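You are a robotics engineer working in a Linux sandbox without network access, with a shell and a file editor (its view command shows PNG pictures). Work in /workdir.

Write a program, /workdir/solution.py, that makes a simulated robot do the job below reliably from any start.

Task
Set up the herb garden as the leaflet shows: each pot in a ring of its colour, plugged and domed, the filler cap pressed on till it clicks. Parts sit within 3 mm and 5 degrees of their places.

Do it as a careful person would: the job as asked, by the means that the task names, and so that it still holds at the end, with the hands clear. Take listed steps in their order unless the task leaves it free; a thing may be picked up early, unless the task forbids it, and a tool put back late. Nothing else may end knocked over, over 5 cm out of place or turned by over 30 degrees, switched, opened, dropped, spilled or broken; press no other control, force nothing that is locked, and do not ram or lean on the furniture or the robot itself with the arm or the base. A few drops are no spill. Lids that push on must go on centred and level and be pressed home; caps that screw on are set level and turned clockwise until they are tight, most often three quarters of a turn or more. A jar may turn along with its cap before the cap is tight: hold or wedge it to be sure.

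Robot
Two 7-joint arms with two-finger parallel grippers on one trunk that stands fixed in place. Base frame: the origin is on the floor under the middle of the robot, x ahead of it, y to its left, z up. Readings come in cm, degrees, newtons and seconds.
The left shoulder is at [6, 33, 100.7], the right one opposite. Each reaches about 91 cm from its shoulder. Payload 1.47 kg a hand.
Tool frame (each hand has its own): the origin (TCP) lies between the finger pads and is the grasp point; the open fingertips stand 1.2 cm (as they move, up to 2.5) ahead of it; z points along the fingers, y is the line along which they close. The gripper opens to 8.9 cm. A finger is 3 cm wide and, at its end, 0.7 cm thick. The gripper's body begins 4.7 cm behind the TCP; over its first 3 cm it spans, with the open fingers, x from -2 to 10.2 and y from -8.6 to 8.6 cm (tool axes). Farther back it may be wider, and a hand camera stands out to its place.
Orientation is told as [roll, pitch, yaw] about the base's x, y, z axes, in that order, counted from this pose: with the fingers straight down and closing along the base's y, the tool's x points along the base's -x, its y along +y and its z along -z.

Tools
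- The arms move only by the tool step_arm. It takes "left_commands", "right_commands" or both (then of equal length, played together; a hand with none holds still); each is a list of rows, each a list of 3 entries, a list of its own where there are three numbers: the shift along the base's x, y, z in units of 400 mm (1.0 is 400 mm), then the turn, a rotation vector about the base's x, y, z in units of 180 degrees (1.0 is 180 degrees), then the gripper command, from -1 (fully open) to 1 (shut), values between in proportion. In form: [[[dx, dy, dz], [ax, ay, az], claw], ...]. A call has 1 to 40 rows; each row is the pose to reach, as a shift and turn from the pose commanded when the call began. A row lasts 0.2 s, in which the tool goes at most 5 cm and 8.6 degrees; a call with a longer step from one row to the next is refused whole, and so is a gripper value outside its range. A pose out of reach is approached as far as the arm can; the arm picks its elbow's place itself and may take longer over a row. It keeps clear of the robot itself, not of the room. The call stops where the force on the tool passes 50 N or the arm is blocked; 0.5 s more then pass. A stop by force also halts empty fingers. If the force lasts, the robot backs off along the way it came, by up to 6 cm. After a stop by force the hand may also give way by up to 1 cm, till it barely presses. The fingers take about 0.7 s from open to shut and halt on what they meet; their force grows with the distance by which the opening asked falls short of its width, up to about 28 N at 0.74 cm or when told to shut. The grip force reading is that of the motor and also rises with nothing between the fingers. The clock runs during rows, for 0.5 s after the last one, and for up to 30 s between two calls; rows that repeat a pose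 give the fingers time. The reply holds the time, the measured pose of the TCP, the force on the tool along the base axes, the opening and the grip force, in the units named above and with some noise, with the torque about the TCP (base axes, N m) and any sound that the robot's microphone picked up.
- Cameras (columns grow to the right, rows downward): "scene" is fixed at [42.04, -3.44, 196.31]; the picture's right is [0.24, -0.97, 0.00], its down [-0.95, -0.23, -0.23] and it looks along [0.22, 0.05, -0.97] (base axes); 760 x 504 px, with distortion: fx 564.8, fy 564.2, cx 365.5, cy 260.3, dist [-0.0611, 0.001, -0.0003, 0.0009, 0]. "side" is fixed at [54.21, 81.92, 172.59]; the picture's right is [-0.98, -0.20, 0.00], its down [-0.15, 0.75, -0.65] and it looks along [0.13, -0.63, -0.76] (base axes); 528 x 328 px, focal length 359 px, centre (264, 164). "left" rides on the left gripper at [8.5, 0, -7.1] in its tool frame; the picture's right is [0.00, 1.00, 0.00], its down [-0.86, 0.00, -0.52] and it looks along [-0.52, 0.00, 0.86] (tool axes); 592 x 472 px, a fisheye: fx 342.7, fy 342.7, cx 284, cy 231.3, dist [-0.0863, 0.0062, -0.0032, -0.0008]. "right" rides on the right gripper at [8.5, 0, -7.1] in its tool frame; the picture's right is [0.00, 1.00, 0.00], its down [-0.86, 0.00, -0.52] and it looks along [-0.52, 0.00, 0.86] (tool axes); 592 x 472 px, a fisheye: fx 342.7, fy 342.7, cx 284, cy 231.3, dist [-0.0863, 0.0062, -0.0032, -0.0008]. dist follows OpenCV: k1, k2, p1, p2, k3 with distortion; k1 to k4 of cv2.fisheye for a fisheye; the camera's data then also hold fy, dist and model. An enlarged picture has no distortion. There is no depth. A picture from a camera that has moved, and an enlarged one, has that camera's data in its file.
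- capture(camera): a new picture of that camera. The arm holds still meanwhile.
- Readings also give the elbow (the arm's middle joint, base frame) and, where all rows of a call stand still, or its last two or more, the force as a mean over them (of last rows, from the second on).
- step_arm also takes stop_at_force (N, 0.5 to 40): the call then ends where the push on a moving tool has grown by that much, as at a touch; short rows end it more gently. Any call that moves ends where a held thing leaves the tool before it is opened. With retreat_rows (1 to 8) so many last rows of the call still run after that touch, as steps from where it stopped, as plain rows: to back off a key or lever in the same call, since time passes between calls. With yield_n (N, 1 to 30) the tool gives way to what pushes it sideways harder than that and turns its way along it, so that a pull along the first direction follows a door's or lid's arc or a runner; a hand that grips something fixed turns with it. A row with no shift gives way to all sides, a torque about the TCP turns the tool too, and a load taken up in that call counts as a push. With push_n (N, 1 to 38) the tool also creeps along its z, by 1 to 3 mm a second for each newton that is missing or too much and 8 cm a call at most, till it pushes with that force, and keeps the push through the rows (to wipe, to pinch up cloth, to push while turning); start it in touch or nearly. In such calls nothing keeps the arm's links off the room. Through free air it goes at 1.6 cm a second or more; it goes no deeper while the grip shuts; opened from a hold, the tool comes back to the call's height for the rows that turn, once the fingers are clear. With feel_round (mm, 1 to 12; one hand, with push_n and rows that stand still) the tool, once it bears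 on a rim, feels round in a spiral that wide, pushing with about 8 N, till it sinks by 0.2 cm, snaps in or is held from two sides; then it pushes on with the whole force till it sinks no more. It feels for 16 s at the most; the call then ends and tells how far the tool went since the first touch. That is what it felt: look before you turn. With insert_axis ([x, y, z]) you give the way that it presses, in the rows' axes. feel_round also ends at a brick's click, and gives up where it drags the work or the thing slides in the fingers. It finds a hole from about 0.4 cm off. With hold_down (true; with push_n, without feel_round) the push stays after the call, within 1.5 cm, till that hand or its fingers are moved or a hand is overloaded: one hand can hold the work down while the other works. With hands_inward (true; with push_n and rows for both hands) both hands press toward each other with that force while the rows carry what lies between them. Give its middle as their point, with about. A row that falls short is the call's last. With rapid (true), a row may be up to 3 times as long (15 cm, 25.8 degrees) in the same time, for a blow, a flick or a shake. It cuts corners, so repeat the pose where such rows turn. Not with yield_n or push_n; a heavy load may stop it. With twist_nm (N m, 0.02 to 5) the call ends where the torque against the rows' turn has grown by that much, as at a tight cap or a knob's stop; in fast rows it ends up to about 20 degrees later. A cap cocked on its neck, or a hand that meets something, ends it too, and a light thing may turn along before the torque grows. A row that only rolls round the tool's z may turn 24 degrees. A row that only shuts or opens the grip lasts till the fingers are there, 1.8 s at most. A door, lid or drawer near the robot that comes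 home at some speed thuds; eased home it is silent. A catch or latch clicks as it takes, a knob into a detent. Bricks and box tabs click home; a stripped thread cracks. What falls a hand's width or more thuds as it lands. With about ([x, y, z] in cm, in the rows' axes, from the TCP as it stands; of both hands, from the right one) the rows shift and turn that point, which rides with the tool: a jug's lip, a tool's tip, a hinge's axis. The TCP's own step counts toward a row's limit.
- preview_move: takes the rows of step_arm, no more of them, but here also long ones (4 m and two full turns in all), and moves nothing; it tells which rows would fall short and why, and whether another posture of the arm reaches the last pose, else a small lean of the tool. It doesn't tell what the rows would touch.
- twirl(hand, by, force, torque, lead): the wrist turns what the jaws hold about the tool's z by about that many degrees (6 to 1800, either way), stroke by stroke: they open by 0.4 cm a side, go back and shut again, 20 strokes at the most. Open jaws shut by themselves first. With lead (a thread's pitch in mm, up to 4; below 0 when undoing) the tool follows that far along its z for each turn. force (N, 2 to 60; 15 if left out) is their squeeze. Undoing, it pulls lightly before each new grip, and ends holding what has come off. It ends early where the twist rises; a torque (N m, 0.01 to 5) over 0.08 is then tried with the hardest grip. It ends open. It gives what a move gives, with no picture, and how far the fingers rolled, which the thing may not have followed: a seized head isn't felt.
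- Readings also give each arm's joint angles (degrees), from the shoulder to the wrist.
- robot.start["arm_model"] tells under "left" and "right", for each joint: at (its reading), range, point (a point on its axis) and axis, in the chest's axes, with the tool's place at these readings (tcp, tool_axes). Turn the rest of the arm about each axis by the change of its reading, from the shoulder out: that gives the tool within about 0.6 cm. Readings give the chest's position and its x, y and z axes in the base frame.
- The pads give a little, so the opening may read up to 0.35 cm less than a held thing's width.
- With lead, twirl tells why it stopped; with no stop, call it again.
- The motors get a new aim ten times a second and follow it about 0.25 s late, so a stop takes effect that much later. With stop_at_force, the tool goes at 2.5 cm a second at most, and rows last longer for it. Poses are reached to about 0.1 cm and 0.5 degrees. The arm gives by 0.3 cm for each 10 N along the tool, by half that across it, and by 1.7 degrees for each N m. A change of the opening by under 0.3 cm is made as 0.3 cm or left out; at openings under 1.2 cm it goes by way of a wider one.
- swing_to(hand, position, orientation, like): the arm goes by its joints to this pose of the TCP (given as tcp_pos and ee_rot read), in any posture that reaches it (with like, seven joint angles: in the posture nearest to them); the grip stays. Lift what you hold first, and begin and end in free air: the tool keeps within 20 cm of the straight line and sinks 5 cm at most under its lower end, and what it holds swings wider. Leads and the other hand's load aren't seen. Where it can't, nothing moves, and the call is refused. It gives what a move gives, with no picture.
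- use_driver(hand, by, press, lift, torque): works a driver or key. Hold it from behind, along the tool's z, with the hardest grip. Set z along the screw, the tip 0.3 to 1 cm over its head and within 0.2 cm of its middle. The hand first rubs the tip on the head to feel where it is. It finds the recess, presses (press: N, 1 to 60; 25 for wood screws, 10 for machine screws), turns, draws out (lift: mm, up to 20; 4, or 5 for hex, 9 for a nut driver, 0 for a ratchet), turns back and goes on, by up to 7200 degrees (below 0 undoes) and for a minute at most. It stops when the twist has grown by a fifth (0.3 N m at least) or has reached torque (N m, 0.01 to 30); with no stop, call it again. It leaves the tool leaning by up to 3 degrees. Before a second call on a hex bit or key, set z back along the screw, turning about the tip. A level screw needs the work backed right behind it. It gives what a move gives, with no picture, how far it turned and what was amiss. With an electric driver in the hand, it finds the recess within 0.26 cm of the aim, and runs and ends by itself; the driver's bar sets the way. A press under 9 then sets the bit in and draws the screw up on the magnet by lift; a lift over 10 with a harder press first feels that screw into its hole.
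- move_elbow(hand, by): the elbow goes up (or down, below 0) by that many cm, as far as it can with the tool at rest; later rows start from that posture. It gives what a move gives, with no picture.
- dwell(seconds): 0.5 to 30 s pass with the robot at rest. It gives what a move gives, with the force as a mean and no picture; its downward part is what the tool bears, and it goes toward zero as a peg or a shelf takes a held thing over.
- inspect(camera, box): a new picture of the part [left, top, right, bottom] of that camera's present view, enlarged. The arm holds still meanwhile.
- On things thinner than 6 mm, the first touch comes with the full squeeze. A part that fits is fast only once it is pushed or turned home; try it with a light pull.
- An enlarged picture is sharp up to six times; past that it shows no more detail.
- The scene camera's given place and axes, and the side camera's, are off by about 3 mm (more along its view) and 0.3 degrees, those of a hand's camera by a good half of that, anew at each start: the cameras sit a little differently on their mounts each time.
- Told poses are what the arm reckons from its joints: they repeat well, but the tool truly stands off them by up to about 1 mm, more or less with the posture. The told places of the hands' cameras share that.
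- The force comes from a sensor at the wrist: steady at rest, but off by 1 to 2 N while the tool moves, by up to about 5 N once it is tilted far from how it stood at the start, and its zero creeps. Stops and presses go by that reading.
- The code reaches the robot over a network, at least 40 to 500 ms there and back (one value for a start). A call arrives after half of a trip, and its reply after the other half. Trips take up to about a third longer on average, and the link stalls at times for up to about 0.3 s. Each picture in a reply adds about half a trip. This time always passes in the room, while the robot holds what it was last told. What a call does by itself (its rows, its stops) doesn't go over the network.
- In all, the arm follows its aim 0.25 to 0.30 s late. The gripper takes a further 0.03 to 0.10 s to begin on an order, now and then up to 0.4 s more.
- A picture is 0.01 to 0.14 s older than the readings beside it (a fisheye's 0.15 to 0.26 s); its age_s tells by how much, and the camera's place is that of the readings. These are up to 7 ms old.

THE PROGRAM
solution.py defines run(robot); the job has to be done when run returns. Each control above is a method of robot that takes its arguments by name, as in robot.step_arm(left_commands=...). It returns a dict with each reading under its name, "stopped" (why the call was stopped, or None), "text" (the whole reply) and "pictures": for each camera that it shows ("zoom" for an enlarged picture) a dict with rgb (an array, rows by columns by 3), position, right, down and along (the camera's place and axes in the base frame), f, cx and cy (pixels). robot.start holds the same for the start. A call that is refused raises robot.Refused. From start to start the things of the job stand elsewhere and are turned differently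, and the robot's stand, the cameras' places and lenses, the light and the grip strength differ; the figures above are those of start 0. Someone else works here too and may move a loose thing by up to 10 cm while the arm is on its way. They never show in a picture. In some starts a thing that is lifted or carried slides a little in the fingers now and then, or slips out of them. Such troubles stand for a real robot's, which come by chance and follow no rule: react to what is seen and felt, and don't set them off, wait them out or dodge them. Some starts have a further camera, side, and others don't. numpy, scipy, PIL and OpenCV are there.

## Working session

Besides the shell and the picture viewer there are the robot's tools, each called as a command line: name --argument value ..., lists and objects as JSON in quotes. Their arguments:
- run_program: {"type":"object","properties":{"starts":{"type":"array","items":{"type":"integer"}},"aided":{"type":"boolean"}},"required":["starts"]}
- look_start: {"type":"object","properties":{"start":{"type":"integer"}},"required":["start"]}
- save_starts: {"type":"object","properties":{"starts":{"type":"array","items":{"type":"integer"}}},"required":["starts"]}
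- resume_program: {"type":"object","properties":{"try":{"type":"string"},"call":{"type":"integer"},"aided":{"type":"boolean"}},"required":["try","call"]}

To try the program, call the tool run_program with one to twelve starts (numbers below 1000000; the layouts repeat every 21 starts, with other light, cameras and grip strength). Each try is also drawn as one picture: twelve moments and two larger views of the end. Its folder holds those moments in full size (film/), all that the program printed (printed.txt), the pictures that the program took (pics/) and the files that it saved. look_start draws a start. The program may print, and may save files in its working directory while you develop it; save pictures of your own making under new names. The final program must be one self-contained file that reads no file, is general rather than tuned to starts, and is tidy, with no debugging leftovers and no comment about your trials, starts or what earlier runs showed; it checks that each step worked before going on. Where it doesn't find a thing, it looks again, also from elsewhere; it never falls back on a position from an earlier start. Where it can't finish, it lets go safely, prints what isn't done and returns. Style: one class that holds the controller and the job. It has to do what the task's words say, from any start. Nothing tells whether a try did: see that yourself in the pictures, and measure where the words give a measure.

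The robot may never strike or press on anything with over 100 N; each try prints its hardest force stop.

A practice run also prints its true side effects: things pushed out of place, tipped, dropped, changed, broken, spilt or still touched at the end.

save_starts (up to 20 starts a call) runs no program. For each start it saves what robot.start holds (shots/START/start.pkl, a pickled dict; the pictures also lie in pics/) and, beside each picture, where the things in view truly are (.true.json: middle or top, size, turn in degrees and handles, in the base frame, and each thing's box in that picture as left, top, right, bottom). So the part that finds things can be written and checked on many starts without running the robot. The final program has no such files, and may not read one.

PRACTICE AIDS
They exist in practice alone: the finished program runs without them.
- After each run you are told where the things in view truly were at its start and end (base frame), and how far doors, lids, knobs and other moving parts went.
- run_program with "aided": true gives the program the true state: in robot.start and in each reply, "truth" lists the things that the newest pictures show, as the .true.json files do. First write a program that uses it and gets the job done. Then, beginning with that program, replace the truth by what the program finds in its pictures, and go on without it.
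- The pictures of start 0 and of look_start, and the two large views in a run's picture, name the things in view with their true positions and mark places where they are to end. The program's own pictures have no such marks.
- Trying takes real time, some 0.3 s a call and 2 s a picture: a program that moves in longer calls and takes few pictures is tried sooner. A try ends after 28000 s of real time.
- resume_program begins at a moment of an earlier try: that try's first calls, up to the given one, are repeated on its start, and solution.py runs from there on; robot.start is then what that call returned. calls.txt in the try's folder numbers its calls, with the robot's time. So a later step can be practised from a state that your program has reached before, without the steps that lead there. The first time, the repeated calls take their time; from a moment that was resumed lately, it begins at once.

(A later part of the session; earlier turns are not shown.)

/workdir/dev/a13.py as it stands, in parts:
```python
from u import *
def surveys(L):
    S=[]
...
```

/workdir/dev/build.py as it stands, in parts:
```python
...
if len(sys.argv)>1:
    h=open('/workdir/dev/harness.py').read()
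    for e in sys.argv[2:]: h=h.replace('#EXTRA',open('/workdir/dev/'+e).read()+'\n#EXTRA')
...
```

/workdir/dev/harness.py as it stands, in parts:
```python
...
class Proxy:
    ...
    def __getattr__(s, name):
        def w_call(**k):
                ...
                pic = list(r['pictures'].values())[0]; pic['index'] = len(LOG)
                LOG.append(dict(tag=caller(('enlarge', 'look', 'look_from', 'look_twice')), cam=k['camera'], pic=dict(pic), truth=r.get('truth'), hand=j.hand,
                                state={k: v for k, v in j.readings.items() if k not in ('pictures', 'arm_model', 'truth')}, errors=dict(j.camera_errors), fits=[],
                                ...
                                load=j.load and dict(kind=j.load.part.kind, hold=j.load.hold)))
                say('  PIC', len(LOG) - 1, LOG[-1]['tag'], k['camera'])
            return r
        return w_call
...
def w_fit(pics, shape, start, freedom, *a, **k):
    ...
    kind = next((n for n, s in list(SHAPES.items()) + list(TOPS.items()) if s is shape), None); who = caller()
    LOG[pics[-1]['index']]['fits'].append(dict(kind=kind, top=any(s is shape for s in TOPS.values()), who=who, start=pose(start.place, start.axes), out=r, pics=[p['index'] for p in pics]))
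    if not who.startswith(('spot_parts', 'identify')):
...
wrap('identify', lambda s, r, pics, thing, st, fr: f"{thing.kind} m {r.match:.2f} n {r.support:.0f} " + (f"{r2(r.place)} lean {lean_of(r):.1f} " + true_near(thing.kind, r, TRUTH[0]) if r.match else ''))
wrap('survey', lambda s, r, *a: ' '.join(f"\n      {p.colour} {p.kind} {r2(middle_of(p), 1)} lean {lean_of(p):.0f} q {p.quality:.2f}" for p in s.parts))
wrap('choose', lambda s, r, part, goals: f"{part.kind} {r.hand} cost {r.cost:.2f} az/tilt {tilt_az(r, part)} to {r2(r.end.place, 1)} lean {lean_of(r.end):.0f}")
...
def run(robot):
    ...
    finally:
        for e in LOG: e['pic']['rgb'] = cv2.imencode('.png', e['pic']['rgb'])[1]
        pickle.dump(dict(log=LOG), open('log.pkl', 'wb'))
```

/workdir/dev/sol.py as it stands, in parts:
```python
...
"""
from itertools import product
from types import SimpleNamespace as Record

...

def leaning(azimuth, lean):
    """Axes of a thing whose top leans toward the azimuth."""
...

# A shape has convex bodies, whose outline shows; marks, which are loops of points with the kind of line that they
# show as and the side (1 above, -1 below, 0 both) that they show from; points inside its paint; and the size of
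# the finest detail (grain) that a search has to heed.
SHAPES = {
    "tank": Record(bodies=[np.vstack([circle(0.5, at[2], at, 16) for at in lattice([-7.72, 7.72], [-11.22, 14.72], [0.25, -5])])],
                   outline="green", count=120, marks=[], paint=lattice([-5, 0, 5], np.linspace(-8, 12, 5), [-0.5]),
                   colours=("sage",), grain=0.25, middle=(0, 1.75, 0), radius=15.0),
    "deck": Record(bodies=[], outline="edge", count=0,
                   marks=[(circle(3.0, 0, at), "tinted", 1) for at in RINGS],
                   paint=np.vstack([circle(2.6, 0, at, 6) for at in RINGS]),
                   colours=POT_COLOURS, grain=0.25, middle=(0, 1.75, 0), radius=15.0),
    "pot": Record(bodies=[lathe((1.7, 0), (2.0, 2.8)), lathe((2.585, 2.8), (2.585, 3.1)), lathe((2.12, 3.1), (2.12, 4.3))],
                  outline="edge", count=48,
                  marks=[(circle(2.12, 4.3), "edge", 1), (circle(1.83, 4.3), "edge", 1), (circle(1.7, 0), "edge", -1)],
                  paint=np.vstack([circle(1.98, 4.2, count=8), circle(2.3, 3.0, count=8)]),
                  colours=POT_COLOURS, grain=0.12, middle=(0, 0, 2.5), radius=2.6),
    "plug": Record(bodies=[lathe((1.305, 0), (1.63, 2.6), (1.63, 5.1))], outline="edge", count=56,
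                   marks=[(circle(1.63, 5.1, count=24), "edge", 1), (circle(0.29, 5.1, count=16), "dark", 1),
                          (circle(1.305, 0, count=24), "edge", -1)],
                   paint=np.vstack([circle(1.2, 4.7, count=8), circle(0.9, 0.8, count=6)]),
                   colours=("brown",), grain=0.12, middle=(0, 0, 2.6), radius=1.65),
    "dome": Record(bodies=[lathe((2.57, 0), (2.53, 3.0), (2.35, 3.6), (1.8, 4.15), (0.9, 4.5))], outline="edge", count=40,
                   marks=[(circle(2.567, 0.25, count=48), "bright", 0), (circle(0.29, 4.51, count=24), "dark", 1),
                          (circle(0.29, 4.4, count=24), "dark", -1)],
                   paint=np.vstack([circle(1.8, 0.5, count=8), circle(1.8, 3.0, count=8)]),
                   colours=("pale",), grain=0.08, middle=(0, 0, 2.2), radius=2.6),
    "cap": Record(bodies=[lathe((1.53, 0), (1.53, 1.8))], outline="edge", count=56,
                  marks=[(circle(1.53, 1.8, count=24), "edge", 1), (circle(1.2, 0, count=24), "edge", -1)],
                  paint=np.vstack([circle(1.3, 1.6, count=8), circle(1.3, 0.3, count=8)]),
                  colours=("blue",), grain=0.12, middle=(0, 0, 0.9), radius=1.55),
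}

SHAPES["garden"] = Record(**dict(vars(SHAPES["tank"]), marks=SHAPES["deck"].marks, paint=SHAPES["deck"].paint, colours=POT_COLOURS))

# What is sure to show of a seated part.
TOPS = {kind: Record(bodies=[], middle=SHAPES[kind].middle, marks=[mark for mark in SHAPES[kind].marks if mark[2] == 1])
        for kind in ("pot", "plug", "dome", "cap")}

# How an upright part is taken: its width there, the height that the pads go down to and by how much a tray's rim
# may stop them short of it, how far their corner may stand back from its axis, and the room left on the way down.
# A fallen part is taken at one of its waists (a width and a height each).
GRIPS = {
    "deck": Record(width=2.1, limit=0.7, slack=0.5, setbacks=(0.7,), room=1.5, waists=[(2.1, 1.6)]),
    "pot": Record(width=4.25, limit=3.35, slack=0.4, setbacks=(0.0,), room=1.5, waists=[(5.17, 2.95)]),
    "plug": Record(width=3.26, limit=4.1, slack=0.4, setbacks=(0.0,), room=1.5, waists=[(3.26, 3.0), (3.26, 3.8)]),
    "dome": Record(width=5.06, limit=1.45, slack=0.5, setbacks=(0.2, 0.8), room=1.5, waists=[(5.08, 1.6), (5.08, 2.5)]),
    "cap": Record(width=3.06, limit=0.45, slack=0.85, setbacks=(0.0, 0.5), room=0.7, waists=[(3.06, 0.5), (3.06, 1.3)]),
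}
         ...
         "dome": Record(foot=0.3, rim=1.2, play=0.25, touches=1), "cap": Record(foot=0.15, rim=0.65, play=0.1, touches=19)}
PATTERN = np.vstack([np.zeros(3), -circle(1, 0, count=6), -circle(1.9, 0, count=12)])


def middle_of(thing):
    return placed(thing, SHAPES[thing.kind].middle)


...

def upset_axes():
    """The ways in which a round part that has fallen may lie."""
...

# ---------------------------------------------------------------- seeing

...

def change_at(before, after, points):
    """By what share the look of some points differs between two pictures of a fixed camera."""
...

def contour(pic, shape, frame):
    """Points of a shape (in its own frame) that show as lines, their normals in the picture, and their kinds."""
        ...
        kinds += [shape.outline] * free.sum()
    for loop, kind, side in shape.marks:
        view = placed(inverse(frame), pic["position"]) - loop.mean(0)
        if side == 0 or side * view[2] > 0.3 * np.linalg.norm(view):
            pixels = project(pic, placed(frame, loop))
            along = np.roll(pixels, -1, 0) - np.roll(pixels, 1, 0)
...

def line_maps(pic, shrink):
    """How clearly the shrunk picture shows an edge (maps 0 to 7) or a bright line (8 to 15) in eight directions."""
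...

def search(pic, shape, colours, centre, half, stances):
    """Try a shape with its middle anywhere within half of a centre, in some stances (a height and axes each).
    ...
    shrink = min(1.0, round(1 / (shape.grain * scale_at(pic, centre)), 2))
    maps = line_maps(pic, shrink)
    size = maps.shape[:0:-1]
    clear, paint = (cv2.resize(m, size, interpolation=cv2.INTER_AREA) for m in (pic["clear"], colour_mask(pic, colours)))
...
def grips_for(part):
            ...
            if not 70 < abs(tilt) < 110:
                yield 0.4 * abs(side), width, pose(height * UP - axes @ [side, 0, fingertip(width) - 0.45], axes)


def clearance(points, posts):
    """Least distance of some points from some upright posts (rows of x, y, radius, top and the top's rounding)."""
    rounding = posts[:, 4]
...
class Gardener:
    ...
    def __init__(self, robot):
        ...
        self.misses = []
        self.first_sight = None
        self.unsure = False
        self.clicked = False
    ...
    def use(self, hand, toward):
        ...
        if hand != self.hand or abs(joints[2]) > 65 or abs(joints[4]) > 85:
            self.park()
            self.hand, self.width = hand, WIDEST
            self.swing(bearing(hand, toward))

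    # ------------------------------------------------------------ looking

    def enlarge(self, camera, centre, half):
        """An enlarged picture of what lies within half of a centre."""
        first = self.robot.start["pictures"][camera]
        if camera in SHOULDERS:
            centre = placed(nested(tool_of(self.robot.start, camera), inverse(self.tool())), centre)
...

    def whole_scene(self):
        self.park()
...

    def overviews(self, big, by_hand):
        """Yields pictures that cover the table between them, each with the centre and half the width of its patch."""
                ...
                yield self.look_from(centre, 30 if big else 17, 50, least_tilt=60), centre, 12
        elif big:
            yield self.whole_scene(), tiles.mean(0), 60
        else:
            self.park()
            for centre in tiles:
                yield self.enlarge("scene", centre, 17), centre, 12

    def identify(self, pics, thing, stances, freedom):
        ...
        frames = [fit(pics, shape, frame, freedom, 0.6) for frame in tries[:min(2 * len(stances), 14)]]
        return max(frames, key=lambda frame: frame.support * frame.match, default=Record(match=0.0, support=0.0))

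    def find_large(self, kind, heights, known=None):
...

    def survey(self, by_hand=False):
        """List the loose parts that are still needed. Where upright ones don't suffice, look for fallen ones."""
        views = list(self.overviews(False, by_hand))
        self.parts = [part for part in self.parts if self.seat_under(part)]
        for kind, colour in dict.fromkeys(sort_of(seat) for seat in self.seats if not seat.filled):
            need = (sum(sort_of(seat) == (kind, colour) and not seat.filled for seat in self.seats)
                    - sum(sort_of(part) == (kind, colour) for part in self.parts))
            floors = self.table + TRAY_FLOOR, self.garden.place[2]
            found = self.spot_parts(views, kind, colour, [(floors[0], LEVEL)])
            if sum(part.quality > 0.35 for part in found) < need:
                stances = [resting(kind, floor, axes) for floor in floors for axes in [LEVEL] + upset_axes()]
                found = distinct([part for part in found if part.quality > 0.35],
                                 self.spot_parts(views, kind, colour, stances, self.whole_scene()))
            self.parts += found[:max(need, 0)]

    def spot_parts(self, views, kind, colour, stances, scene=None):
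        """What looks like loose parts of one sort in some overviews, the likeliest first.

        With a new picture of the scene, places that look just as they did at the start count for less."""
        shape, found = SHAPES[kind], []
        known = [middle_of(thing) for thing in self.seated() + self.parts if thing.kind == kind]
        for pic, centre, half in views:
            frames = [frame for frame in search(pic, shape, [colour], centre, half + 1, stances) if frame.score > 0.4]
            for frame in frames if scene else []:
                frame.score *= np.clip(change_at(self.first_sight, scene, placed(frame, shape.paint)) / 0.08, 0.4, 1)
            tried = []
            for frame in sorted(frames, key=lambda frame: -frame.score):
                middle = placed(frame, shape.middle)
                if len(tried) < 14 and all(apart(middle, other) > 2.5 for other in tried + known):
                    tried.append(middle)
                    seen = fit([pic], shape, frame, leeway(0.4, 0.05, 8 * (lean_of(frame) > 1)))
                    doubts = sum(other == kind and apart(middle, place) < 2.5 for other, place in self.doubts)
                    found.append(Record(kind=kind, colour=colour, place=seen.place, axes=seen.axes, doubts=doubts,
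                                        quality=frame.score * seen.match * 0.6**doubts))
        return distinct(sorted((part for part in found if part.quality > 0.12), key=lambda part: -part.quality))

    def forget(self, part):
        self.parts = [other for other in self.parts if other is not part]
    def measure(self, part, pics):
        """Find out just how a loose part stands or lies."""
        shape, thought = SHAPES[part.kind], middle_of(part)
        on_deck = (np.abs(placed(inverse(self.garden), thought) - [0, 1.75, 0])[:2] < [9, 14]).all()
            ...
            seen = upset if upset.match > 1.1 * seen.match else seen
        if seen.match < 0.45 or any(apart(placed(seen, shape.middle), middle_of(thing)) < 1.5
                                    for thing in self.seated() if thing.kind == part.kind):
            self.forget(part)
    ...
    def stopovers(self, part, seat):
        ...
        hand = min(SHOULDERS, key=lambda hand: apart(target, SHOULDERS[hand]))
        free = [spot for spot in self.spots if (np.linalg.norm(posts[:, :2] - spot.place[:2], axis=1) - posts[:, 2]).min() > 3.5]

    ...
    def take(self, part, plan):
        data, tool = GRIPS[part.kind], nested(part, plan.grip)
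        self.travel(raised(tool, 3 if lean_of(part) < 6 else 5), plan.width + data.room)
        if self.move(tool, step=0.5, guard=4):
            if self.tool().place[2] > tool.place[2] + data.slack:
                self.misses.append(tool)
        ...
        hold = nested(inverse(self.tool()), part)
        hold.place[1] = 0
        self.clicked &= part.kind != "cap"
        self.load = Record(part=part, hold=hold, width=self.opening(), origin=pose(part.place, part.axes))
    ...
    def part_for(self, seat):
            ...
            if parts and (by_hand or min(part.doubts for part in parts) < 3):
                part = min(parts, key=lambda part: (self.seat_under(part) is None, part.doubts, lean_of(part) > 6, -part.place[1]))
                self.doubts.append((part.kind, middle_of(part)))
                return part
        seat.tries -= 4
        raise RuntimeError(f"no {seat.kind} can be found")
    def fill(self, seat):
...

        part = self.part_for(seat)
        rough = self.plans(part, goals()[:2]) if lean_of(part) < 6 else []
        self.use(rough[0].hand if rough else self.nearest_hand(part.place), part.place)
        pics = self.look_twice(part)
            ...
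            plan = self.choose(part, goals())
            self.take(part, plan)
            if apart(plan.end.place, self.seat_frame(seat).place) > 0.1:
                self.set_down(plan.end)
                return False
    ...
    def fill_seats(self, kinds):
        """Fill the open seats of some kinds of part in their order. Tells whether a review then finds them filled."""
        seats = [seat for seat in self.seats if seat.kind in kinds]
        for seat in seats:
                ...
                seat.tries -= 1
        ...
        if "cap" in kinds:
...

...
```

View /workdir/v/a.png

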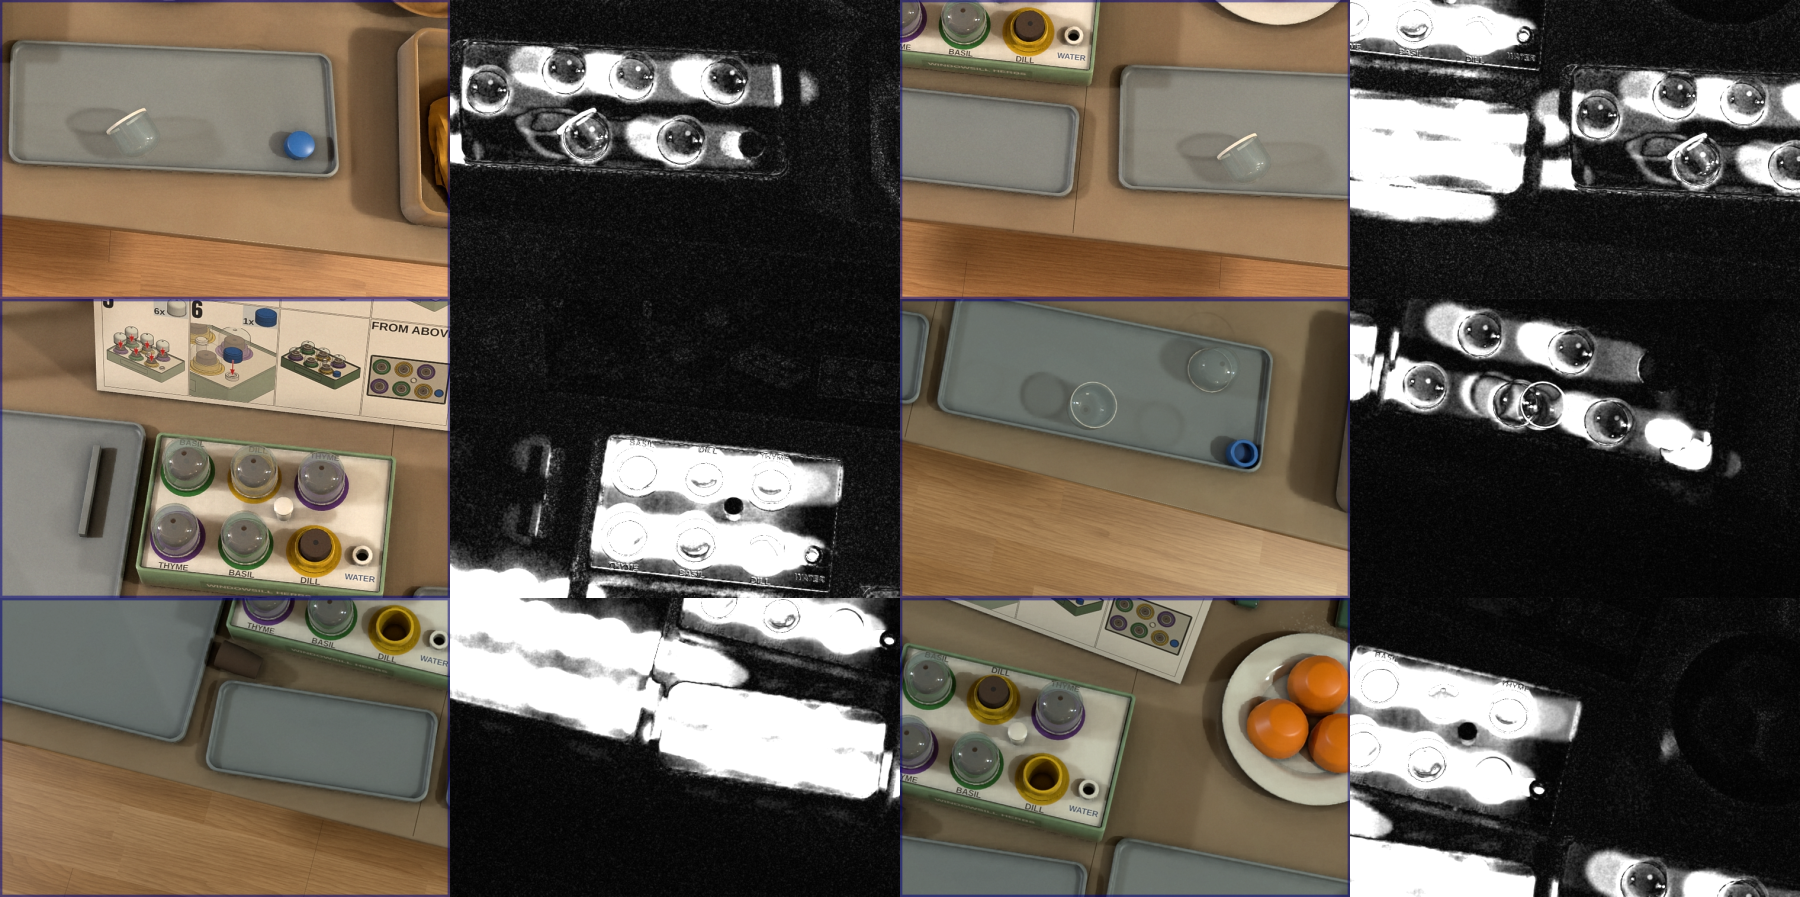

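```bash
cd /workdir/dev && cp sol.py sol_v2.py && python3 - <<'E'
import re
s=open('sol.py').read()
def rep(a,b,n=1):
    global s
    assert s.count(a)==n,(a,s.count(a)); s=s.replace(a,b)
def between(a,b,new):
    global s
    i=s.index(a); j=s.index(b,i); s=s[:i]+new+s[j:]
rep('from itertools import product\n','from collections import Counter\nfrom itertools import product\n')
between('# A shape has convex bodies','SHAPES["garden"]','''# A shape has convex bodies, whose outline shows; marks, which are loops of points with the kind of line that they
# show as and the elevations that they show from; points inside its paint; and the size of the finest detail
# (grain) that a search has to heed.
ABOVE, BELOW = (17, 90), (-90, -17)
SHAPES = {
    "tank": Record(
        bodies=[np.vstack([circle(0.5, at[2], at, 16) for at in lattice([-7.72, 7.72], [-11.22, 14.72], [0.25, -5])])],
        marks=[],
        paint=lattice([-5, 0, 5], np.linspace(-8, 12, 5), [-0.5]),
        outline="green", count=120, colours=("sage",), grain=0.25, middle=(0, 1.75, 0), radius=15.0),
    "deck": Record(
        bodies=[],
        marks=[(circle(3.0, 0, at), "tinted", ABOVE) for at in RINGS],
        paint=np.vstack([circle(2.6, 0, at, 6) for at in RINGS]),
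        outline="edge", count=0, colours=POT_COLOURS, grain=0.25, middle=(0, 1.75, 0), radius=15.0),
    "pot": Record(
        bodies=[lathe((1.7, 0), (2.0, 2.8)), lathe((2.585, 2.8), (2.585, 3.1)), lathe((2.12, 3.1), (2.12, 4.3))],
        marks=[(circle(2.12, 4.3), "edge", ABOVE), (circle(1.83, 4.3), "edge", ABOVE), (circle(1.7, 0), "edge", BELOW)],
        paint=np.vstack([circle(1.98, 4.2, count=8), circle(2.3, 3.0, count=8)]),
        outline="edge", count=48, colours=POT_COLOURS, grain=0.12, middle=(0, 0, 2.5), radius=2.6),
    "plug": Record(
        bodies=[lathe((1.305, 0), (1.63, 2.6), (1.63, 5.1))],
        marks=[(circle(1.63, 5.1, count=24), "edge", ABOVE), (circle(0.29, 5.1, count=16), "dark", ABOVE),
               (circle(1.305, 0, count=24), "edge", BELOW)],
        paint=np.vstack([circle(1.2, 4.7, count=8), circle(0.9, 0.8, count=6)]),
        outline="edge", count=56, colours=("brown",), grain=0.12, middle=(0, 0, 2.6), radius=1.65),
    "dome": Record(
        bodies=[lathe((2.57, 0), (2.53, 3.0), (2.35, 3.6), (1.8, 4.15), (0.9, 4.5))],
        marks=[(circle(0.29, 4.51, count=24), "dark", ABOVE), (circle(0.29, 4.4, count=24), "dark", BELOW),
               (circle(2.567, 0.25, count=48), "bright", (30, 90)), (circle(2.567, 0.25, count=48), "bright", (-90, -30)),
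               (circle(2.6, 0, count=24), "edge", (-30, 30)), (circle(2.6, 0.3, count=24), "edge", (-30, 30))],
        paint=np.vstack([circle(1.8, 0.5, count=8), circle(1.8, 3.0, count=8)]),
        outline="edge", count=40, colours=("pale",), grain=0.08, middle=(0, 0, 2.2), radius=2.6),
    "cap": Record(
        bodies=[lathe((1.53, 0), (1.53, 1.8))],
        marks=[(circle(1.53, 1.8, count=24), "edge", ABOVE), (circle(1.53, 0, count=24), "edge", BELOW),
               (circle(1.2, 0, count=24), "dark", BELOW)],
        paint=np.vstack([circle(1.3, 1.6, count=8), circle(1.3, 0.3, count=8)]),
        outline="edge", count=56, colours=("blue",), grain=0.12, middle=(0, 0, 0.9), radius=1.55),
}
''')
rep("if mark[2] == 1])","if mark[2] == ABOVE])")
rep('''    for loop, kind, side in shape.marks:
        view = placed(inverse(frame), pic["position"]) - loop.mean(0)
        if side == 0 or side * view[2] > 0.3 * np.linalg.norm(view):
''','''    for loop, kind, (lowest, highest) in shape.marks:
        view = placed(inverse(frame), pic["position"]) - loop.mean(0)
        if lowest <= 90 - angle_of(view[2] / np.linalg.norm(view)) <= highest:
''')
between('def change_at','def contour','')
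between('def line_maps','def search','''def line_maps(rgb, shrink):
    """How clearly a shrunk image shows an edge (maps 0 to 7) or a bright line (8 to 15) in eight directions."""
    image = cv2.GaussianBlur(cv2.resize(rgb, None, fx=shrink, fy=shrink, interpolation=cv2.INTER_AREA), (0, 0), 0.7)
    grey = image.mean(2)
    level = cv2.blur(grey, (9, 9)) + 25
    tint = image - 0.65 * grey[..., None]
    dx, dy = (cv2.Sobel(tint, -1, i, 1 - i) / 8 for i in (1, 0))
    ways = circle(1, 0, count=16)[:8, :2].astype(np.float32)
    edges = np.array([np.linalg.norm(dx * c + dy * s, axis=2) for c, s in ways]) / level
    pixels = np.dstack(np.meshgrid(np.arange(grey.shape[1]), np.arange(grey.shape[0])))
    ridges = np.array([grey - np.maximum(sample(grey, pixels + way), sample(grey, pixels - way)) for way in 2 * ways]) / level
    maps = []
    for lines in (edges, ridges):
        floor = np.percentile(np.abs(lines), 40) + 0.001
        clean = np.maximum(lines - np.maximum(np.roll(lines, 4, 0), 0), 0)**2
        maps += [cv2.dilate(m, np.ones((2, 2), np.uint8)) for m in clean / (clean + (2.5 * floor)**2)]
    return np.array(maps, np.float32)


def new_lines(pic, shrink):
    """The line maps of a picture, less those of an earlier image of the same view if it has one."""
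    if shrink not in pic["maps"]:
        earlier = line_maps(pic["earlier"], shrink) if pic.get("earlier") is not None else 0
        pic["maps"][shrink] = np.maximum(line_maps(pic["rgb"], shrink) - earlier, 0)
    return pic["maps"][shrink]


''')
rep("    maps = line_maps(pic, shrink)\n","    maps = new_lines(pic, shrink)\n")
rep("        self.first_sight = None\n","        self.earlier = {}\n")
between('    def whole_scene','    def overviews','')
rep('''        elif big:
            yield self.whole_scene(), tiles.mean(0), 60
        else:
            self.park()
            for centre in tiles:
                yield self.enlarge("scene", centre, 17), centre, 12
''','''            return
        self.park()
        if big:
            pic = self.robot.capture(camera="scene")["pictures"]["scene"]
            yield prepared(pic, self.gains.setdefault("scene", colour_gains(pic["rgb"], 0.015))), tiles.mean(0), 60
        else:
            for i, centre in enumerate(tiles):
                pic = self.enlarge("scene", centre, 17)
                yield dict(pic, earlier=self.earlier.setdefault(i, pic["rgb"])), centre, 12
''')
rep('''        return max(frames, key=lambda frame: frame.support * frame.match, default=Record(match=0.0, support=0.0))
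''','''        return max(frames, key=lambda frame: frame.support * frame.match * (20 + frame.axes[:, 2] @ thing.axes[:, 2]),
                   default=Record(place=thing.place, axes=thing.axes, match=0.0, support=0.0))
''')
between('    def survey','    def forget','''    def survey(self, by_hand=False):
        """List the loose parts that are still needed. Where upright ones don't suffice, look for fallen ones."""
        self.parts = [part for part in self.parts if self.seat_under(part)]
        needs = Counter(sort_of(seat) for seat in self.seats if seat.tries > 0 and not seat.filled)
        needs -= Counter(sort_of(part) for part in self.parts)
        found = {sort: [] for sort in needs}
        for fallen in (False, True):
            lacking = [sort for sort, need in needs.items() if sum(part.sure for part in found[sort]) < need]
            for pic, centre, half in self.overviews(False, by_hand) if lacking else ():
                pic = pic if fallen else dict(pic, earlier=None)
                for sort in lacking:
                    parts = found[sort] + self.spot_parts(pic, centre, half, *sort, fallen)
                    found[sort] = distinct(sorted(parts, key=lambda part: (not part.sure, -part.quality)))
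        for sort, need in needs.items():
            self.parts += found[sort][:need]

    def spot_parts(self, pic, centre, half, kind, colour, fallen):
        """What looks like loose parts of one sort in a patch of an overview. Places tried in vain count for less."""
        shape, found = SHAPES[kind], []
        floors = [self.table + TRAY_FLOOR] + [self.garden.place[2]] * (fallen and apart(centre, self.garden.place) < 30)
        stances = [resting(kind, floor, axes) for floor in floors for axes in (LYING if fallen else [LEVEL])]
        taken = [middle_of(thing) for thing in self.seated() + self.parts if thing.kind == kind]
        for frame in search(pic, shape, [colour], centre, half + 1, stances):
            middle = placed(frame, shape.middle)
            if len(found) < 14 and (fallen or frame.score > 0.4) and all(apart(middle, other) > 2.5 for other in taken):
                taken.append(middle)
                seen = fit([pic], shape, frame, leeway(0.4, 0.05, 8 * fallen))
                doubts = sum(other == kind and apart(middle, place) < 2.5 for other, place in self.doubts)
                quality = frame.score * seen.match * 0.6**doubts
                found.append(Record(kind=kind, colour=colour, place=seen.place, axes=seen.axes, doubts=doubts,
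                                    quality=quality, sure=quality > 0.35 and not fallen))
        return [part for part in found if part.quality > 0.1]

    def on_deck(self, part):
        return bool((np.abs(placed(inverse(self.garden), middle_of(part)) - SHAPES["deck"].middle)[:2] < [9, 14]).all())

''')
between('def upset_axes','# ---------------------------------------------------------------- seeing','')
rep('''PATTERN = np.vstack''','''PATTERN = np.vstack''')
rep('''

def middle_of(thing):''','''
# The axes that a round part may come to rest with: on its foot, on its head, askew or on its side.
LYING = [LEVEL, leaning(0, 180)] + [leaning(azimuth, lean) for lean, step in ((22, 60), (45, 30), (76, 15), (90, 15))
                                    for azimuth in range(0, 360, step)]


def middle_of(thing):''')
between('''        shape, thought = SHAPES[part.kind], middle_of(part)''','''        if seen.match < 0.45 or any''','''        shape, thought, on_deck = SHAPES[part.kind], middle_of(part), self.on_deck(part)
        floor = self.garden.place[2] if on_deck else self.table + TRAY_FLOOR
        seen = self.identify(pics, part, [resting(part.kind, floor, axes) for axes in LYING[:2]], leeway(0.5, 0.7, 6))
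        if seen.match < 0.65 or 6 < lean_of(seen) < 174:
            floors = [floor, floor + 1.5, floor - 1.5] if on_deck else [floor]
            upset = self.identify(pics, part, [resting(part.kind, z, axes) for z in floors for axes in LYING],
                                  leeway(0.5, 1.0, 12, 12))
            seen = upset if upset.match > 1.1 * seen.match else seen
''')
# grips by the ends
rep('''# A fallen part is taken at one of its waists (a width and a height each).''','''# A fallen part is taken at one of its waists (a width and a height each) or, if they are flat, by its ends.''')
rep('''room=1.5, waists=[(2.1, 1.6)]),''','''room=1.5, waists=[(2.1, 1.6)], ends=[]),''')
rep('''waists=[(5.17, 2.95)]),''','''waists=[(5.17, 2.95)], ends=[4.3]),''')
rep('''waists=[(3.26, 3.0), (3.26, 3.8)]),''','''waists=[(3.26, 3.0), (3.26, 3.8)], ends=[5.1]),''')
rep('''waists=[(5.08, 1.6), (5.08, 2.5)]),''','''waists=[(5.08, 1.6), (5.08, 2.5)], ends=[]),''')
rep('''waists=[(3.06, 0.5), (3.06, 1.3)]),''','''waists=[(3.06, 0.5), (3.06, 1.3)], ends=[1.8]),''')
rep('''                yield 0.4 * abs(side), width, pose(height * UP - axes @ [side, 0, fingertip(width) - 0.45], axes)
''','''                yield 0.4 * abs(side), width, pose(height * UP - axes @ [side, 0, fingertip(width) - 0.45], axes)
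        for length, roll in product(data.ends, (-90, 90)):
            axes = turn([roll, 0, 0])
            yield 1.0, length, pose(length / 2 * UP - axes @ [0, 0, fingertip(length) - 0.2], axes)
''')
rep("        hold.place[1] = 0\n","        hold.place[1] = inverse(plan.grip).place[1]\n")
rep('''        data, tool = GRIPS[part.kind], nested(part, plan.grip)
        self.travel(raised(tool, 3 if lean_of(part) < 6 else 5), plan.width + data.room)
        if self.move(tool, step=0.5, guard=4):
            if self.tool().place[2] > tool.place[2] + data.slack:''','''        data, tool = GRIPS[part.kind], nested(part, plan.grip)
        self.travel(raised(tool, 3 if upright(part) else 5), plan.width + data.room)
        if self.move(tool, step=0.5, guard=4):
            if self.tool().place[2] > tool.place[2] + (data.slack if upright(part) else 0.8):''')
s=re.sub(r'bool\(lean_of\((part|seen)\) < 6\)',r'upright(\1)',s)
s=re.sub(r'lean_of\((part|seen)\) < 6',r'upright(\1)',s)
rep('''def leaning(azimuth, lean):''','''def upright(frame):
    return bool(lean_of(frame) < 6)


def leaning(azimuth, lean):''')
rep('''        free = [spot for spot in self.spots if (np''','''        free = [spot for spot in self.spots if not (upright(part) and apart(spot.place, part.place) < 3)
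                and (np''')
rep('''part.doubts, lean_of(part) > 6, -part.place[1]))
                self.doubts.append((part.kind, middle_of(part)))
                return part
''','''part.doubts, not self.on_deck(part),
                                                    not upright(part), -part.place[1]))
                return part
''')
rep('''        part = self.part_for(seat)
''','''        part = self.part_for(seat)
        self.doubts.append((part.kind, middle_of(part)))
''')
rep('''            self.take(part, plan)
            if apart(plan.end''','''            self.take(part, plan)
            self.doubts.pop()
            if apart(plan.end''')
rep('''        seats = [seat for seat in self.seats if seat.kind in kinds]
''','''        seats = [seat for seat in self.seats if seat.kind in kinds]
        self.survey()
''')
rep('''                seat.tries -= 1
                self.attempt(1, self.fill, seat)
''','''                if not self.attempt(1, self.fill, seat):
                    seat.tries -= 1
''')
rep('''        """Take both hands aside, and note how the table looks."""
''','')
rep('''        self.first_sight = self.whole_scene()
''','')
rep('''            for stage in range(len(SEATS)):
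''','''            for stage in range(len(SEATS)):
                self.earlier.clear()
''')
open('sol.py','w').write(s)
s=open('harness.py').read()
rep("q {p.quality:.2f}","q {getattr(p, 'quality', 0):.2f}{'' if getattr(p, 'sure', 0) else '?'}")
rep("pic=dict(pic), truth","pic=dict(pic, rgb=cv2.imencode('.png', pic['rgb'])[1]), truth")
rep("        for e in LOG: e['pic']['rgb'] = cv2.imencode('.png', e['pic']['rgb'])[1]\n","")
rep("    LOG[pics[-1]['index']]['fits'].append","    if not who.startswith('spot_parts'): LOG[pics[-1]['index']]['fits'].append")
rep("                say('  PIC', len(LOG) - 1, LOG[-1]['tag'], k['camera'])","                say('  PIC', len(LOG) - 1, LOG[-1]['tag'], k['camera'])\n                pickle.dump(LOG[-1], open(f'p{len(LOG) - 1:04}.pkl', 'wb')) if 0 else None")
s=s.replace("\n                pickle.dump(LOG[-1], open(f'p{len(LOG) - 1:04}.pkl', 'wb')) if 0 else None","")
rep("        pickle.dump(dict(log=LOG)","        import resource; say('MAXRSS', resource.getrusage(resource.RUSAGE_SELF).ru_maxrss // 1024, 'cpu', time.process_time())\n        pickle.dump(dict(log=LOG)")
open('harness.py','w').write(s)
E
python3 -c "import sol"; grep -n "upright(" sol.py | wc -l
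cat > a14.py <<'E'
from a13 import *
import sol
def job(e):
    g=Gardener(Record(start={})); g.garden=e['garden']; g.seats=[Record(**s) for s in e['seats']]; g.table=g.garden.place[2]-5
    for s in g.seats: s.tries=9
    return g
def rerun(L,ref,now):
    g=job(L[now[0]]); tiles=lattice([60,84],np.arange(-54,67,24),[g.table+2])
    def ov(big,by_hand):
        for c,a,b in zip(tiles,ref,now): yield dict(pic_of(L[b]),earlier=pic_of(L[a])['rgb']),c,12
    g.overviews=ov; ALL=[]; sp=g.spot_parts
    def w(*a): r=sp(*a); ALL.extend(r); return r
    g.spot_parts=w; t=time.process_time(); g.survey(); t=time.process_time()-t
    T=[x for x in L[now[0]]['truth'] or []]
    print(f"  survey at {now[0]} {t:.0f}s sure {sum(p.sure for p in g.parts)}/{len(g.parts)} minq {min([p.quality for p in g.parts if p.sure]+[1]):.2f}")
    for sort in {sort_of(p) for p in g.parts if not p.sure}:
        c=distinct(sorted([p for p in ALL if sort_of(p)==sort],key=lambda p:(not p.sure,-p.quality)))
        print('     ',sort,' | '.join(f"{np.round(middle_of(p),0).astype(int).tolist()} l{lean_of(p):.0f} q{p.quality:.2f}" for p in [p for p in c if not p.sure][:4]))
if __name__=='__main__':
  for a in sys.argv[1:]:
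    run,pairs=a.split(':'); L=load('016_start'+run); S=surveys(L); print(run,[s[0] for s in S])
    for p in pairs.split(','):
        i,j=map(int,p.split('-')); rerun(L,S[i],S[j])
    del L
E
for s in 9 0 1 3 11 15; do echo "$s: $(grep -E '^== survey|TEST DROP' ../runs/016_start$s/log.txt | awk '/survey/{printf "%d ", n++} /DROP/{printf "[%s] ", $4}')"; done
```

```text
11
9: [deck] 0 [pot] 1 2 [plug] 3 [dome] 4 5 6 7 8 9 10 11 12 
0: 0 [pot] 1 2 [plug] 3 4 5 6 7 8 9 10 11 12 [dome] 13 [cap] 14 
1: [deck] 0 [pot] 1 [plug] 2 3 4 5 [dome] 6 7 8 9 10 11 12 13 14 [cap] 15 
3: 0 [pot] 1 2 [plug] 3 [dome] 4 5 6 7 8 9 10 11 12 13 [cap] 14 15 16 17 18 19 20 21 22 23 
11: [deck] 0 1 [pot] 2 [plug] 
15: 0 [pot] 1 [plug] 2 [dome] 3 4 
```

```bash
cd /workdir/dev && (python3 a14.py 9:0-0,0-1,3-4,3-6 0:0-1,2-3,12-13 > /tmp/o1 2>&1 & python3 a14.py 1:0-1,1-2,5-6,5-7 3:3-5 11:1-2,2-3 15:2-3,2-4 > /tmp/o2 2>&1; wait; cat /tmp/o1 /tmp/o2)
```

```text
9 [20, 36, 56, 102, 138, 173, 190, 207, 224, 241, 258, 275, 294]
  survey at 20 6s sure 19/19 minq 0.48
  survey at 36 5s sure 19/19 minq 0.48
  survey at 138 44s sure 5/6 minq 0.58
      ('dome', 'pale') [61, 5, 79] l179 q0.60 | [96, 1, 79] l0 q0.12 | [95, 10, 79] l0 q0.10 | [72, 1, 79] l0 q0.10
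  survey at 190 45s sure 1/2 minq 0.96
      ('dome', 'pale') [63, -17, 79] l76 q0.20 | [55, 12, 79] l77 q0.14 | [60, -20, 79] l91 q0.12 | [96, 1, 79] l0 q0.12
0 [12, 32, 61, 94, 127, 144, 161, 178, 195, 212, 229, 246, 265, 294, 342]
  survey at 32 15s sure 17/18 minq 0.45
      ('pot', 'purple') [72, 33, 79] l77 q0.18 | [70, 30, 84] l49 q0.17
  survey at 94 20s sure 11/12 minq 0.45
      ('plug', 'brown') [70, 20, 78] l77 q0.32 | [88, -44, 79] l0 q0.28 | [92, -57, 79] l0 q0.21 | [88, -40, 79] l0 q0.15
  survey at 294 60s sure 4/6 minq 0.49
      ('dome', 'pale') [64, -25, 79] l179 q0.61 | [60, -28, 79] l88 q0.10
      ('plug', 'brown') [88, -44, 79] l0 q0.25 | [92, -57, 79] l0 q0.21 | [70, 20, 79] l0 q0.14 | [89, -59, 79] l0 q0.12
1 [20, 48, 101, 118, 135, 152, 197, 214, 231, 248, 265, 282, 299, 316, 335, 356]
  survey at 48 15s sure 15/16 minq 0.42
      ('pot', 'green') [61, 33, 79] l75 q0.25 | [72, 9, 79] l0 q0.13 | [59, 30, 84] l45 q0.12 | [78, 18, 84] l44 q0.12
  survey at 101 20s sure 7/8 minq 0.51
      ('plug', 'brown') [85, -40, 79] l0 q0.33 | [57, -2, 83] l92 q0.30 | [82, -42, 79] l0 q0.30 | [93, -8, 79] l0 q0.27
  survey at 197 48s sure 1/2 minq 0.91
      ('dome', 'pale') [67, -37, 79] l180 q0.50 | [57, -4, 84] l79 q0.16 | [77, 14, 84] l73 q0.12
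  survey at 214 49s sure 1/2 minq 0.90
      ('dome', 'pale') [67, -37, 79] l180 q0.49 | [57, -4, 84] l79 q0.17 | [77, 14, 84] l72 q0.12
3 [12, 44, 74, 90, 144, 165, 181, 198, 215, 232, 249, 266, 283, 302, 323, 344, 362, 381, 395, 428, 442, 472]
  survey at 165 4s sure 2/2 minq 0.36
11 [20, 36, 68, 113]
  survey at 68 16s sure 14/15 minq 0.50
      ('pot', 'purple') [77, 20, 79] l47 q0.45 | [81, 13, 79] l0 q0.22 | [70, 26, 84] l44 q0.12
  survey at 113 29s sure 8/10 minq 0.50
      ('pot', 'yellow') [73, 12, 79] l0 q0.14
      ('plug', 'brown') [74, 13, 83] l80 q0.42 | [83, -33, 79] l0 q0.26 | [85, -30, 79] l0 q0.25 | [96, 1, 79] l0 q0.24
15 [12, 32, 93, 115, 143, 163]
  survey at 115 42s sure 6/7 minq 0.48
      ('dome', 'pale') [82, 10, 80] l51 q0.22 | [85, 12, 84] l79 q0.14 | [80, 7, 84] l74 q0.13 | [62, -5, 79] l76 q0.12
  survey at 143 44s sure 4/5 minq 0.51
      ('dome', 'pale') [62, -5, 80] l81 q0.17 | [80, 10, 84] l72 q0.16 | [83, 10, 80] l77 q0.11
```

```bash
cd /workdir/dev && python3 - <<'E'
s=open('sol.py').read()
def rep(a,b,n=1):
    global s
    assert s.count(a)==n,(a,s.count(a)); s=s.replace(a,b)
rep('''                found.append(Record(kind=kind, colour=colour, place=seen.place, axes=seen.axes, doubts=doubts,
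                                    quality=quality, sure=quality > 0.35 and not fallen))
        return [part for part in found if part.quality > 0.1]
''','''                sure = quality > 0.35 and not fallen
                found.append(Record(kind=kind, colour=colour, place=seen.place, axes=seen.axes, doubts=doubts, sure=sure,
                                    quality=quality * (1 if sure or fallen else 0.4)))
        return [part for part in found if part.quality > 0.06]
''')
rep('''        if seen.match < 0.45 or any(apart(placed(seen, shape.middle), middle_of(thing)) < 1.5
                                    for thing in self.seated() if thing.kind == part.kind):''',
'''        others = [middle_of(thing) for thing in self.seated() if thing.kind == part.kind]
        if (seen.match < (0.45 if on_deck or part.kind == "dome" else 0.6)
                or any(apart(placed(seen, shape.middle), other) < 1.5 for other in others)):''')
open('sol.py','w').write(s)
E
cat > a15.py <<'E'
from a14 import *
def remeasure(L,i,show=None):
    e=L[i]; I=[f for f in e['fits'] if f['who'].startswith('identify<measure') or f['who'].startswith('identify<fill')]
    if not I: return
    old=max(I,key=lambda f:f['out'].match*f['out'].support); kind=old['kind']; g=job(e)
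    c=np.mean([placed(f['start'],SHAPES[kind].middle) for f in I[:2]],0) if old['out'].match<.3 else placed(old['out'],SHAPES[kind].middle)+[.5,-.7,0]
    part=Record(kind=kind,colour=None,place=c-SHAPES[kind].middle,axes=LEVEL); pics=[pic_of(L[j]) for j in old['pics']]
    R=[]; idf=g.identify
    def w(*a): r=idf(*a); R.append(r); return r
    g.identify=w
    try: g.measure(part,pics); ok='ok'
    except RuntimeError: ok='REJECT'
    T=[t for t in e['truth'] or [] if kind in t['name'] and apart(t['centre'],middle_of(part))<3]
    return kind,old['out'],R,part,ok,(f"true tilt {T[0].get('tilt')} err {np.round(middle_of(part)-T[0]['centre'],1)}" if T else ''),pics
if __name__=='__main__':
  for run in sys.argv[1:]:
    L=load(run); print(run); M={}
    for i in range(len(L)):
        r=remeasure(L,i)
        if not r: continue
        kind,old,R,part,ok,t,_=r
        if upright(old) and old.match>.6 and upright(part) and ok=='ok' and kind!='cap': M.setdefault(kind,[]).append(R[0].match); continue
        print(f"  {i} {kind} old {old.match:.2f} l{lean_of(old):.0f} ->",' '.join(f"{x.match:.2f}/n{x.support:.0f}/l{lean_of(x):.0f}" for x in R),ok,np.round(middle_of(part),1),t)
    print('  min upright',{k:round(min(v),2) for k,v in M.items()})
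    del L
E
(python3 a15.py 016_start9 016_start0 016_start15 > /tmp/o1 2>&1 & python3 a15.py 016_start1 016_start3 016_start11 > /tmp/o2 2>&1; wait; cat /tmp/o1 /tmp/o2 | sed -E 's/ +/ /g')
```

```text
016_start9
 168 dome old 0.83 l180 -> 0.84/n188/l180 ok [60.9 5.5 79. ] true tilt 180 err [-0. 0. 0.3]
 170 dome old 0.36 l91 -> 0.11/n25/l171 0.75/n131/l91 ok [ 60.1 -18.9 78.9] true tilt 91 err [-0. 0.1 0. ]
 187 dome old 0.38 l93 -> 0.27/n62/l176 0.52/n92/l82 ok [70.7 2.2 81.6] 
 204 dome old 0.18 l99 -> 0.00/n0/l0 0.42/n85/l94 REJECT [54.4 50.7 79.1] 
 221 dome old 0.30 l86 -> 0.00/n0/l0 0.59/n83/l82 ok [60.3 -0.6 79. ] 
 238 dome old 0.23 l95 -> 0.00/n0/l0 0.41/n83/l94 REJECT [56.6 23.1 78.9] 
 255 dome old 0.41 l90 -> 0.32/n50/l174 0.42/n74/l97 REJECT [67.4 5.9 79.5] 
 272 dome old 0.39 l93 -> 0.21/n40/l179 0.46/n91/l92 ok [81. 2. 85.5] 
 289 dome old 0.13 l94 -> 0.00/n0/l0 0.40/n80/l94 REJECT [54.5 47.9 79.1] 
 312 cap old 1.00 l1 -> 1.00/n160/l1 ok [ 61.5 -37.9 77.3] 
 min upright {'pot': 0.93, 'plug': 0.92, 'dome': 0.72}
016_start0
 58 pot old 0.39 l20 -> 0.32/n84/l6 0.38/n101/l20 REJECT [85.6 1.8 84.7] 
 75 pot old 0.90 l74 -> 0.25/n66/l11 0.91/n196/l74 ok [72. 33.6 78.7] true tilt 74 err [-0.1 -0.2 0.1]
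 124 plug old 0.96 l85 -> 0.30/n48/l178 0.92/n103/l84 ok [70.4 19.6 77.8] true tilt 83 err [0. 0.1 0.2]
 141 plug old 0.32 l97 -> 0.20/n38/l5 0.33/n37/l97 REJECT [66.6 55.2 77.4] 
 158 plug old 0.36 l92 -> 0.23/n37/l178 0.32/n48/l77 REJECT [62.7 21.6 76.7] 
 175 plug old 0.81 l5 -> 0.59/n94/l174 0.80/n153/l5 REJECT [78.2 16.9 81.2] true tilt 0 err [ 0.7 -0.7 0.1]
 192 plug old 0.92 l84 -> 0.28/n44/l175 0.91/n102/l84 ok [70.4 19.6 77.7] true tilt 83 err [0. 0.1 0.1]
 209 plug old 0.74 l5 -> 0.55/n106/l5 0.64/n124/l6 REJECT [86.1 1.8 81.2] 
 226 plug old 0.31 l79 -> 0.26/n47/l6 0.31/n47/l79 REJECT [66.7 55.1 77.2] 
 243 plug old 0.50 l83 -> 0.22/n36/l179 0.46/n50/l82 REJECT [92.3 -4.1 77.3] 
 260 plug old 0.29 l80 -> 0.18/n29/l175 0.34/n38/l85 REJECT [67.4 55.9 79.2] 
 339 cap old 1.00 l0 -> 1.00/n160/l0 ok [ 64.1 -41.1 77.3] 
 357 cap old 0.99 l0 -> 0.99/n159/l0 ok [ 62.6 -43.1 77.4] 
 359 cap old 0.98 l1 -> 0.92/n191/l179 ok [ 64.2 -41.2 77.4] 
 361 cap old 0.98 l1 -> 0.90/n187/l179 ok [ 62.6 -43.5 77.4] 
 363 cap old 0.93 l1 -> 0.89/n185/l179 ok [ 62.7 -43.3 77.4] 
 365 cap old 0.99 l0 -> 0.98/n157/l0 ok [ 62.6 -43.3 77.4] 
 367 cap old 0.94 l3 -> 0.97/n156/l0 ok [ 62.7 -43.2 77.4] 
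 369 cap old 0.97 l0 -> 0.98/n157/l0 ok [ 62.7 -43.2 77.4] 
 371 cap old 0.94 l3 -> 0.94/n151/l4 ok [ 62.7 -43.2 77.4] 
 min upright {'pot': 0.91, 'plug': 0.97, 'dome': 0.7}
016_start15
 58 pot old 0.89 l73 -> 0.28/n72/l10 0.91/n124/l74 ok [68.8 42.7 78.7] true tilt 73 err [-0.1 0.4 0. ]
 min upright {'pot': 0.9, 'plug': 0.94, 'dome': 0.72}
016_start1
 62 pot old 0.94 l73 -> 0.35/n91/l7 0.93/n134/l73 ok [61. 32.8 78.8] true tilt 73 err [0.2 0.2 0.1]
 115 plug old 0.37 l89 -> 0.37/n64/l4 0.49/n55/l94 REJECT [86.5 -1.8 84.8] 
 132 plug old 0.42 l93 -> 0.35/n40/l175 0.56/n53/l77 REJECT [74.8 21.7 78. ] 
 149 plug old 0.40 l88 -> 0.25/n48/l1 0.60/n56/l90 REJECT [79.3 21.6 79.4] 
 166 plug old 0.90 l83 -> 0.30/n48/l176 0.91/n102/l83 ok [57.8 -2.7 78.1] 
 211 dome old 0.37 l92 -> 0.25/n50/l170 0.41/n81/l87 REJECT [67.4 1.2 78.8] 
 228 dome old 0.60 l92 -> 0.00/n0/l0 0.57/n100/l91 ok [62.8 21.9 79.1] 
 245 dome old 0.45 l95 -> 0.12/n26/l6 0.52/n92/l95 ok [58.3 19.2 78.7] 
 262 dome old 0.47 l94 -> 0.00/n0/l0 0.57/n94/l95 ok [60.2 19.1 79.2] 
 279 dome old 0.82 l0 -> 0.82/n160/l0 REJECT [72.6 8.7 83.5] true tilt 0 err [ 0.5 -0.6 -0.1]
 296 dome old 0.41 l96 -> 0.00/n0/l0 0.48/n85/l95 ok [57.2 19.2 78.3] 
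 313 dome old 0.41 l92 -> 0.31/n66/l168 0.40/n81/l85 REJECT [67.5 14.3 79.3] 
 330 dome old 0.53 l88 -> 0.00/n0/l0 0.53/n94/l89 ok [57.8 19.3 78.9] 
 353 cap old 0.99 l1 -> 0.99/n158/l1 ok [ 59. -41.2 77.3] 
 371 cap old 0.94 l89 -> 0.30/n48/l3 0.94/n105/l88 ok [ 66.2 -12.4 77.9] 
 373 cap old 0.94 l0 -> 0.96/n153/l0 ok [ 58.8 -41.2 77.3] 
 min upright {'pot': 0.9, 'plug': 0.96, 'dome': 0.73}
016_start3
 162 dome old 0.83 l0 -> 0.83/n185/l0 REJECT [72.9 21.7 83.5] true tilt 0 err [ 0.5 -0.7 -0.1]
 178 dome old 0.83 l0 -> 0.83/n187/l0 REJECT [80.7 21.7 83.4] true tilt 0 err [ 0.5 -0.7 -0.2]
 195 dome old 0.39 l99 -> 0.21/n47/l8 0.41/n81/l96 REJECT [71.4 0.6 80.2] 
 212 dome old 0.85 l0 -> 0.85/n191/l0 REJECT [72.9 21.7 83.5] true tilt 0 err [ 0.5 -0.7 -0.1]
 229 dome old 0.79 l0 -> 0.79/n178/l0 REJECT [72.9 14.1 83.4] true tilt 0 err [ 0.6 -0.7 -0.2]
 246 dome old 0.83 l0 -> 0.83/n186/l0 REJECT [72.9 14.1 83.5] true tilt 0 err [ 0.6 -0.7 -0.1]
 263 dome old 0.75 l0 -> 0.75/n168/l0 REJECT [72.9 21.7 83.4] true tilt 0 err [ 0.5 -0.7 -0.2]
 280 dome old 0.43 l92 -> 0.23/n52/l172 0.41/n78/l85 REJECT [67.5 14.1 79.4] 
 297 dome old 0.40 l87 -> 0.00/n0/l0 0.54/n95/l78 ok [58.8 -1.3 79.1] 
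 320 cap old 1.00 l1 -> 0.97/n155/l1 ok [ 58.7 -37.7 77.3] 
 338 cap old 0.84 l88 -> 0.25/n39/l4 0.85/n95/l88 ok [ 66.6 -13.1 78. ] 
 340 cap old 0.99 l1 -> 0.99/n159/l1 ok [59. -9.5 77.4] 
 358 cap old 0.99 l1 -> 1.00/n160/l1 ok [59. -9.5 77.4] 
 377 cap old 0.99 l0 -> 0.99/n159/l0 ok [58.9 -9.5 77.3] 
 424 cap old 0.99 l1 -> 0.99/n158/l1 ok [58.8 -9.4 77.4] 
 min upright {'pot': 0.9, 'plug': 0.96, 'dome': 0.73}
016_start11
 82 pot old 0.51 l39 -> 0.41/n106/l14 0.85/n231/l42 ok [75.8 20. 84. ] true tilt 0 err [-0.5 2. 1.9]
 min upright {'pot': 0.8, 'plug': 0.95}
```

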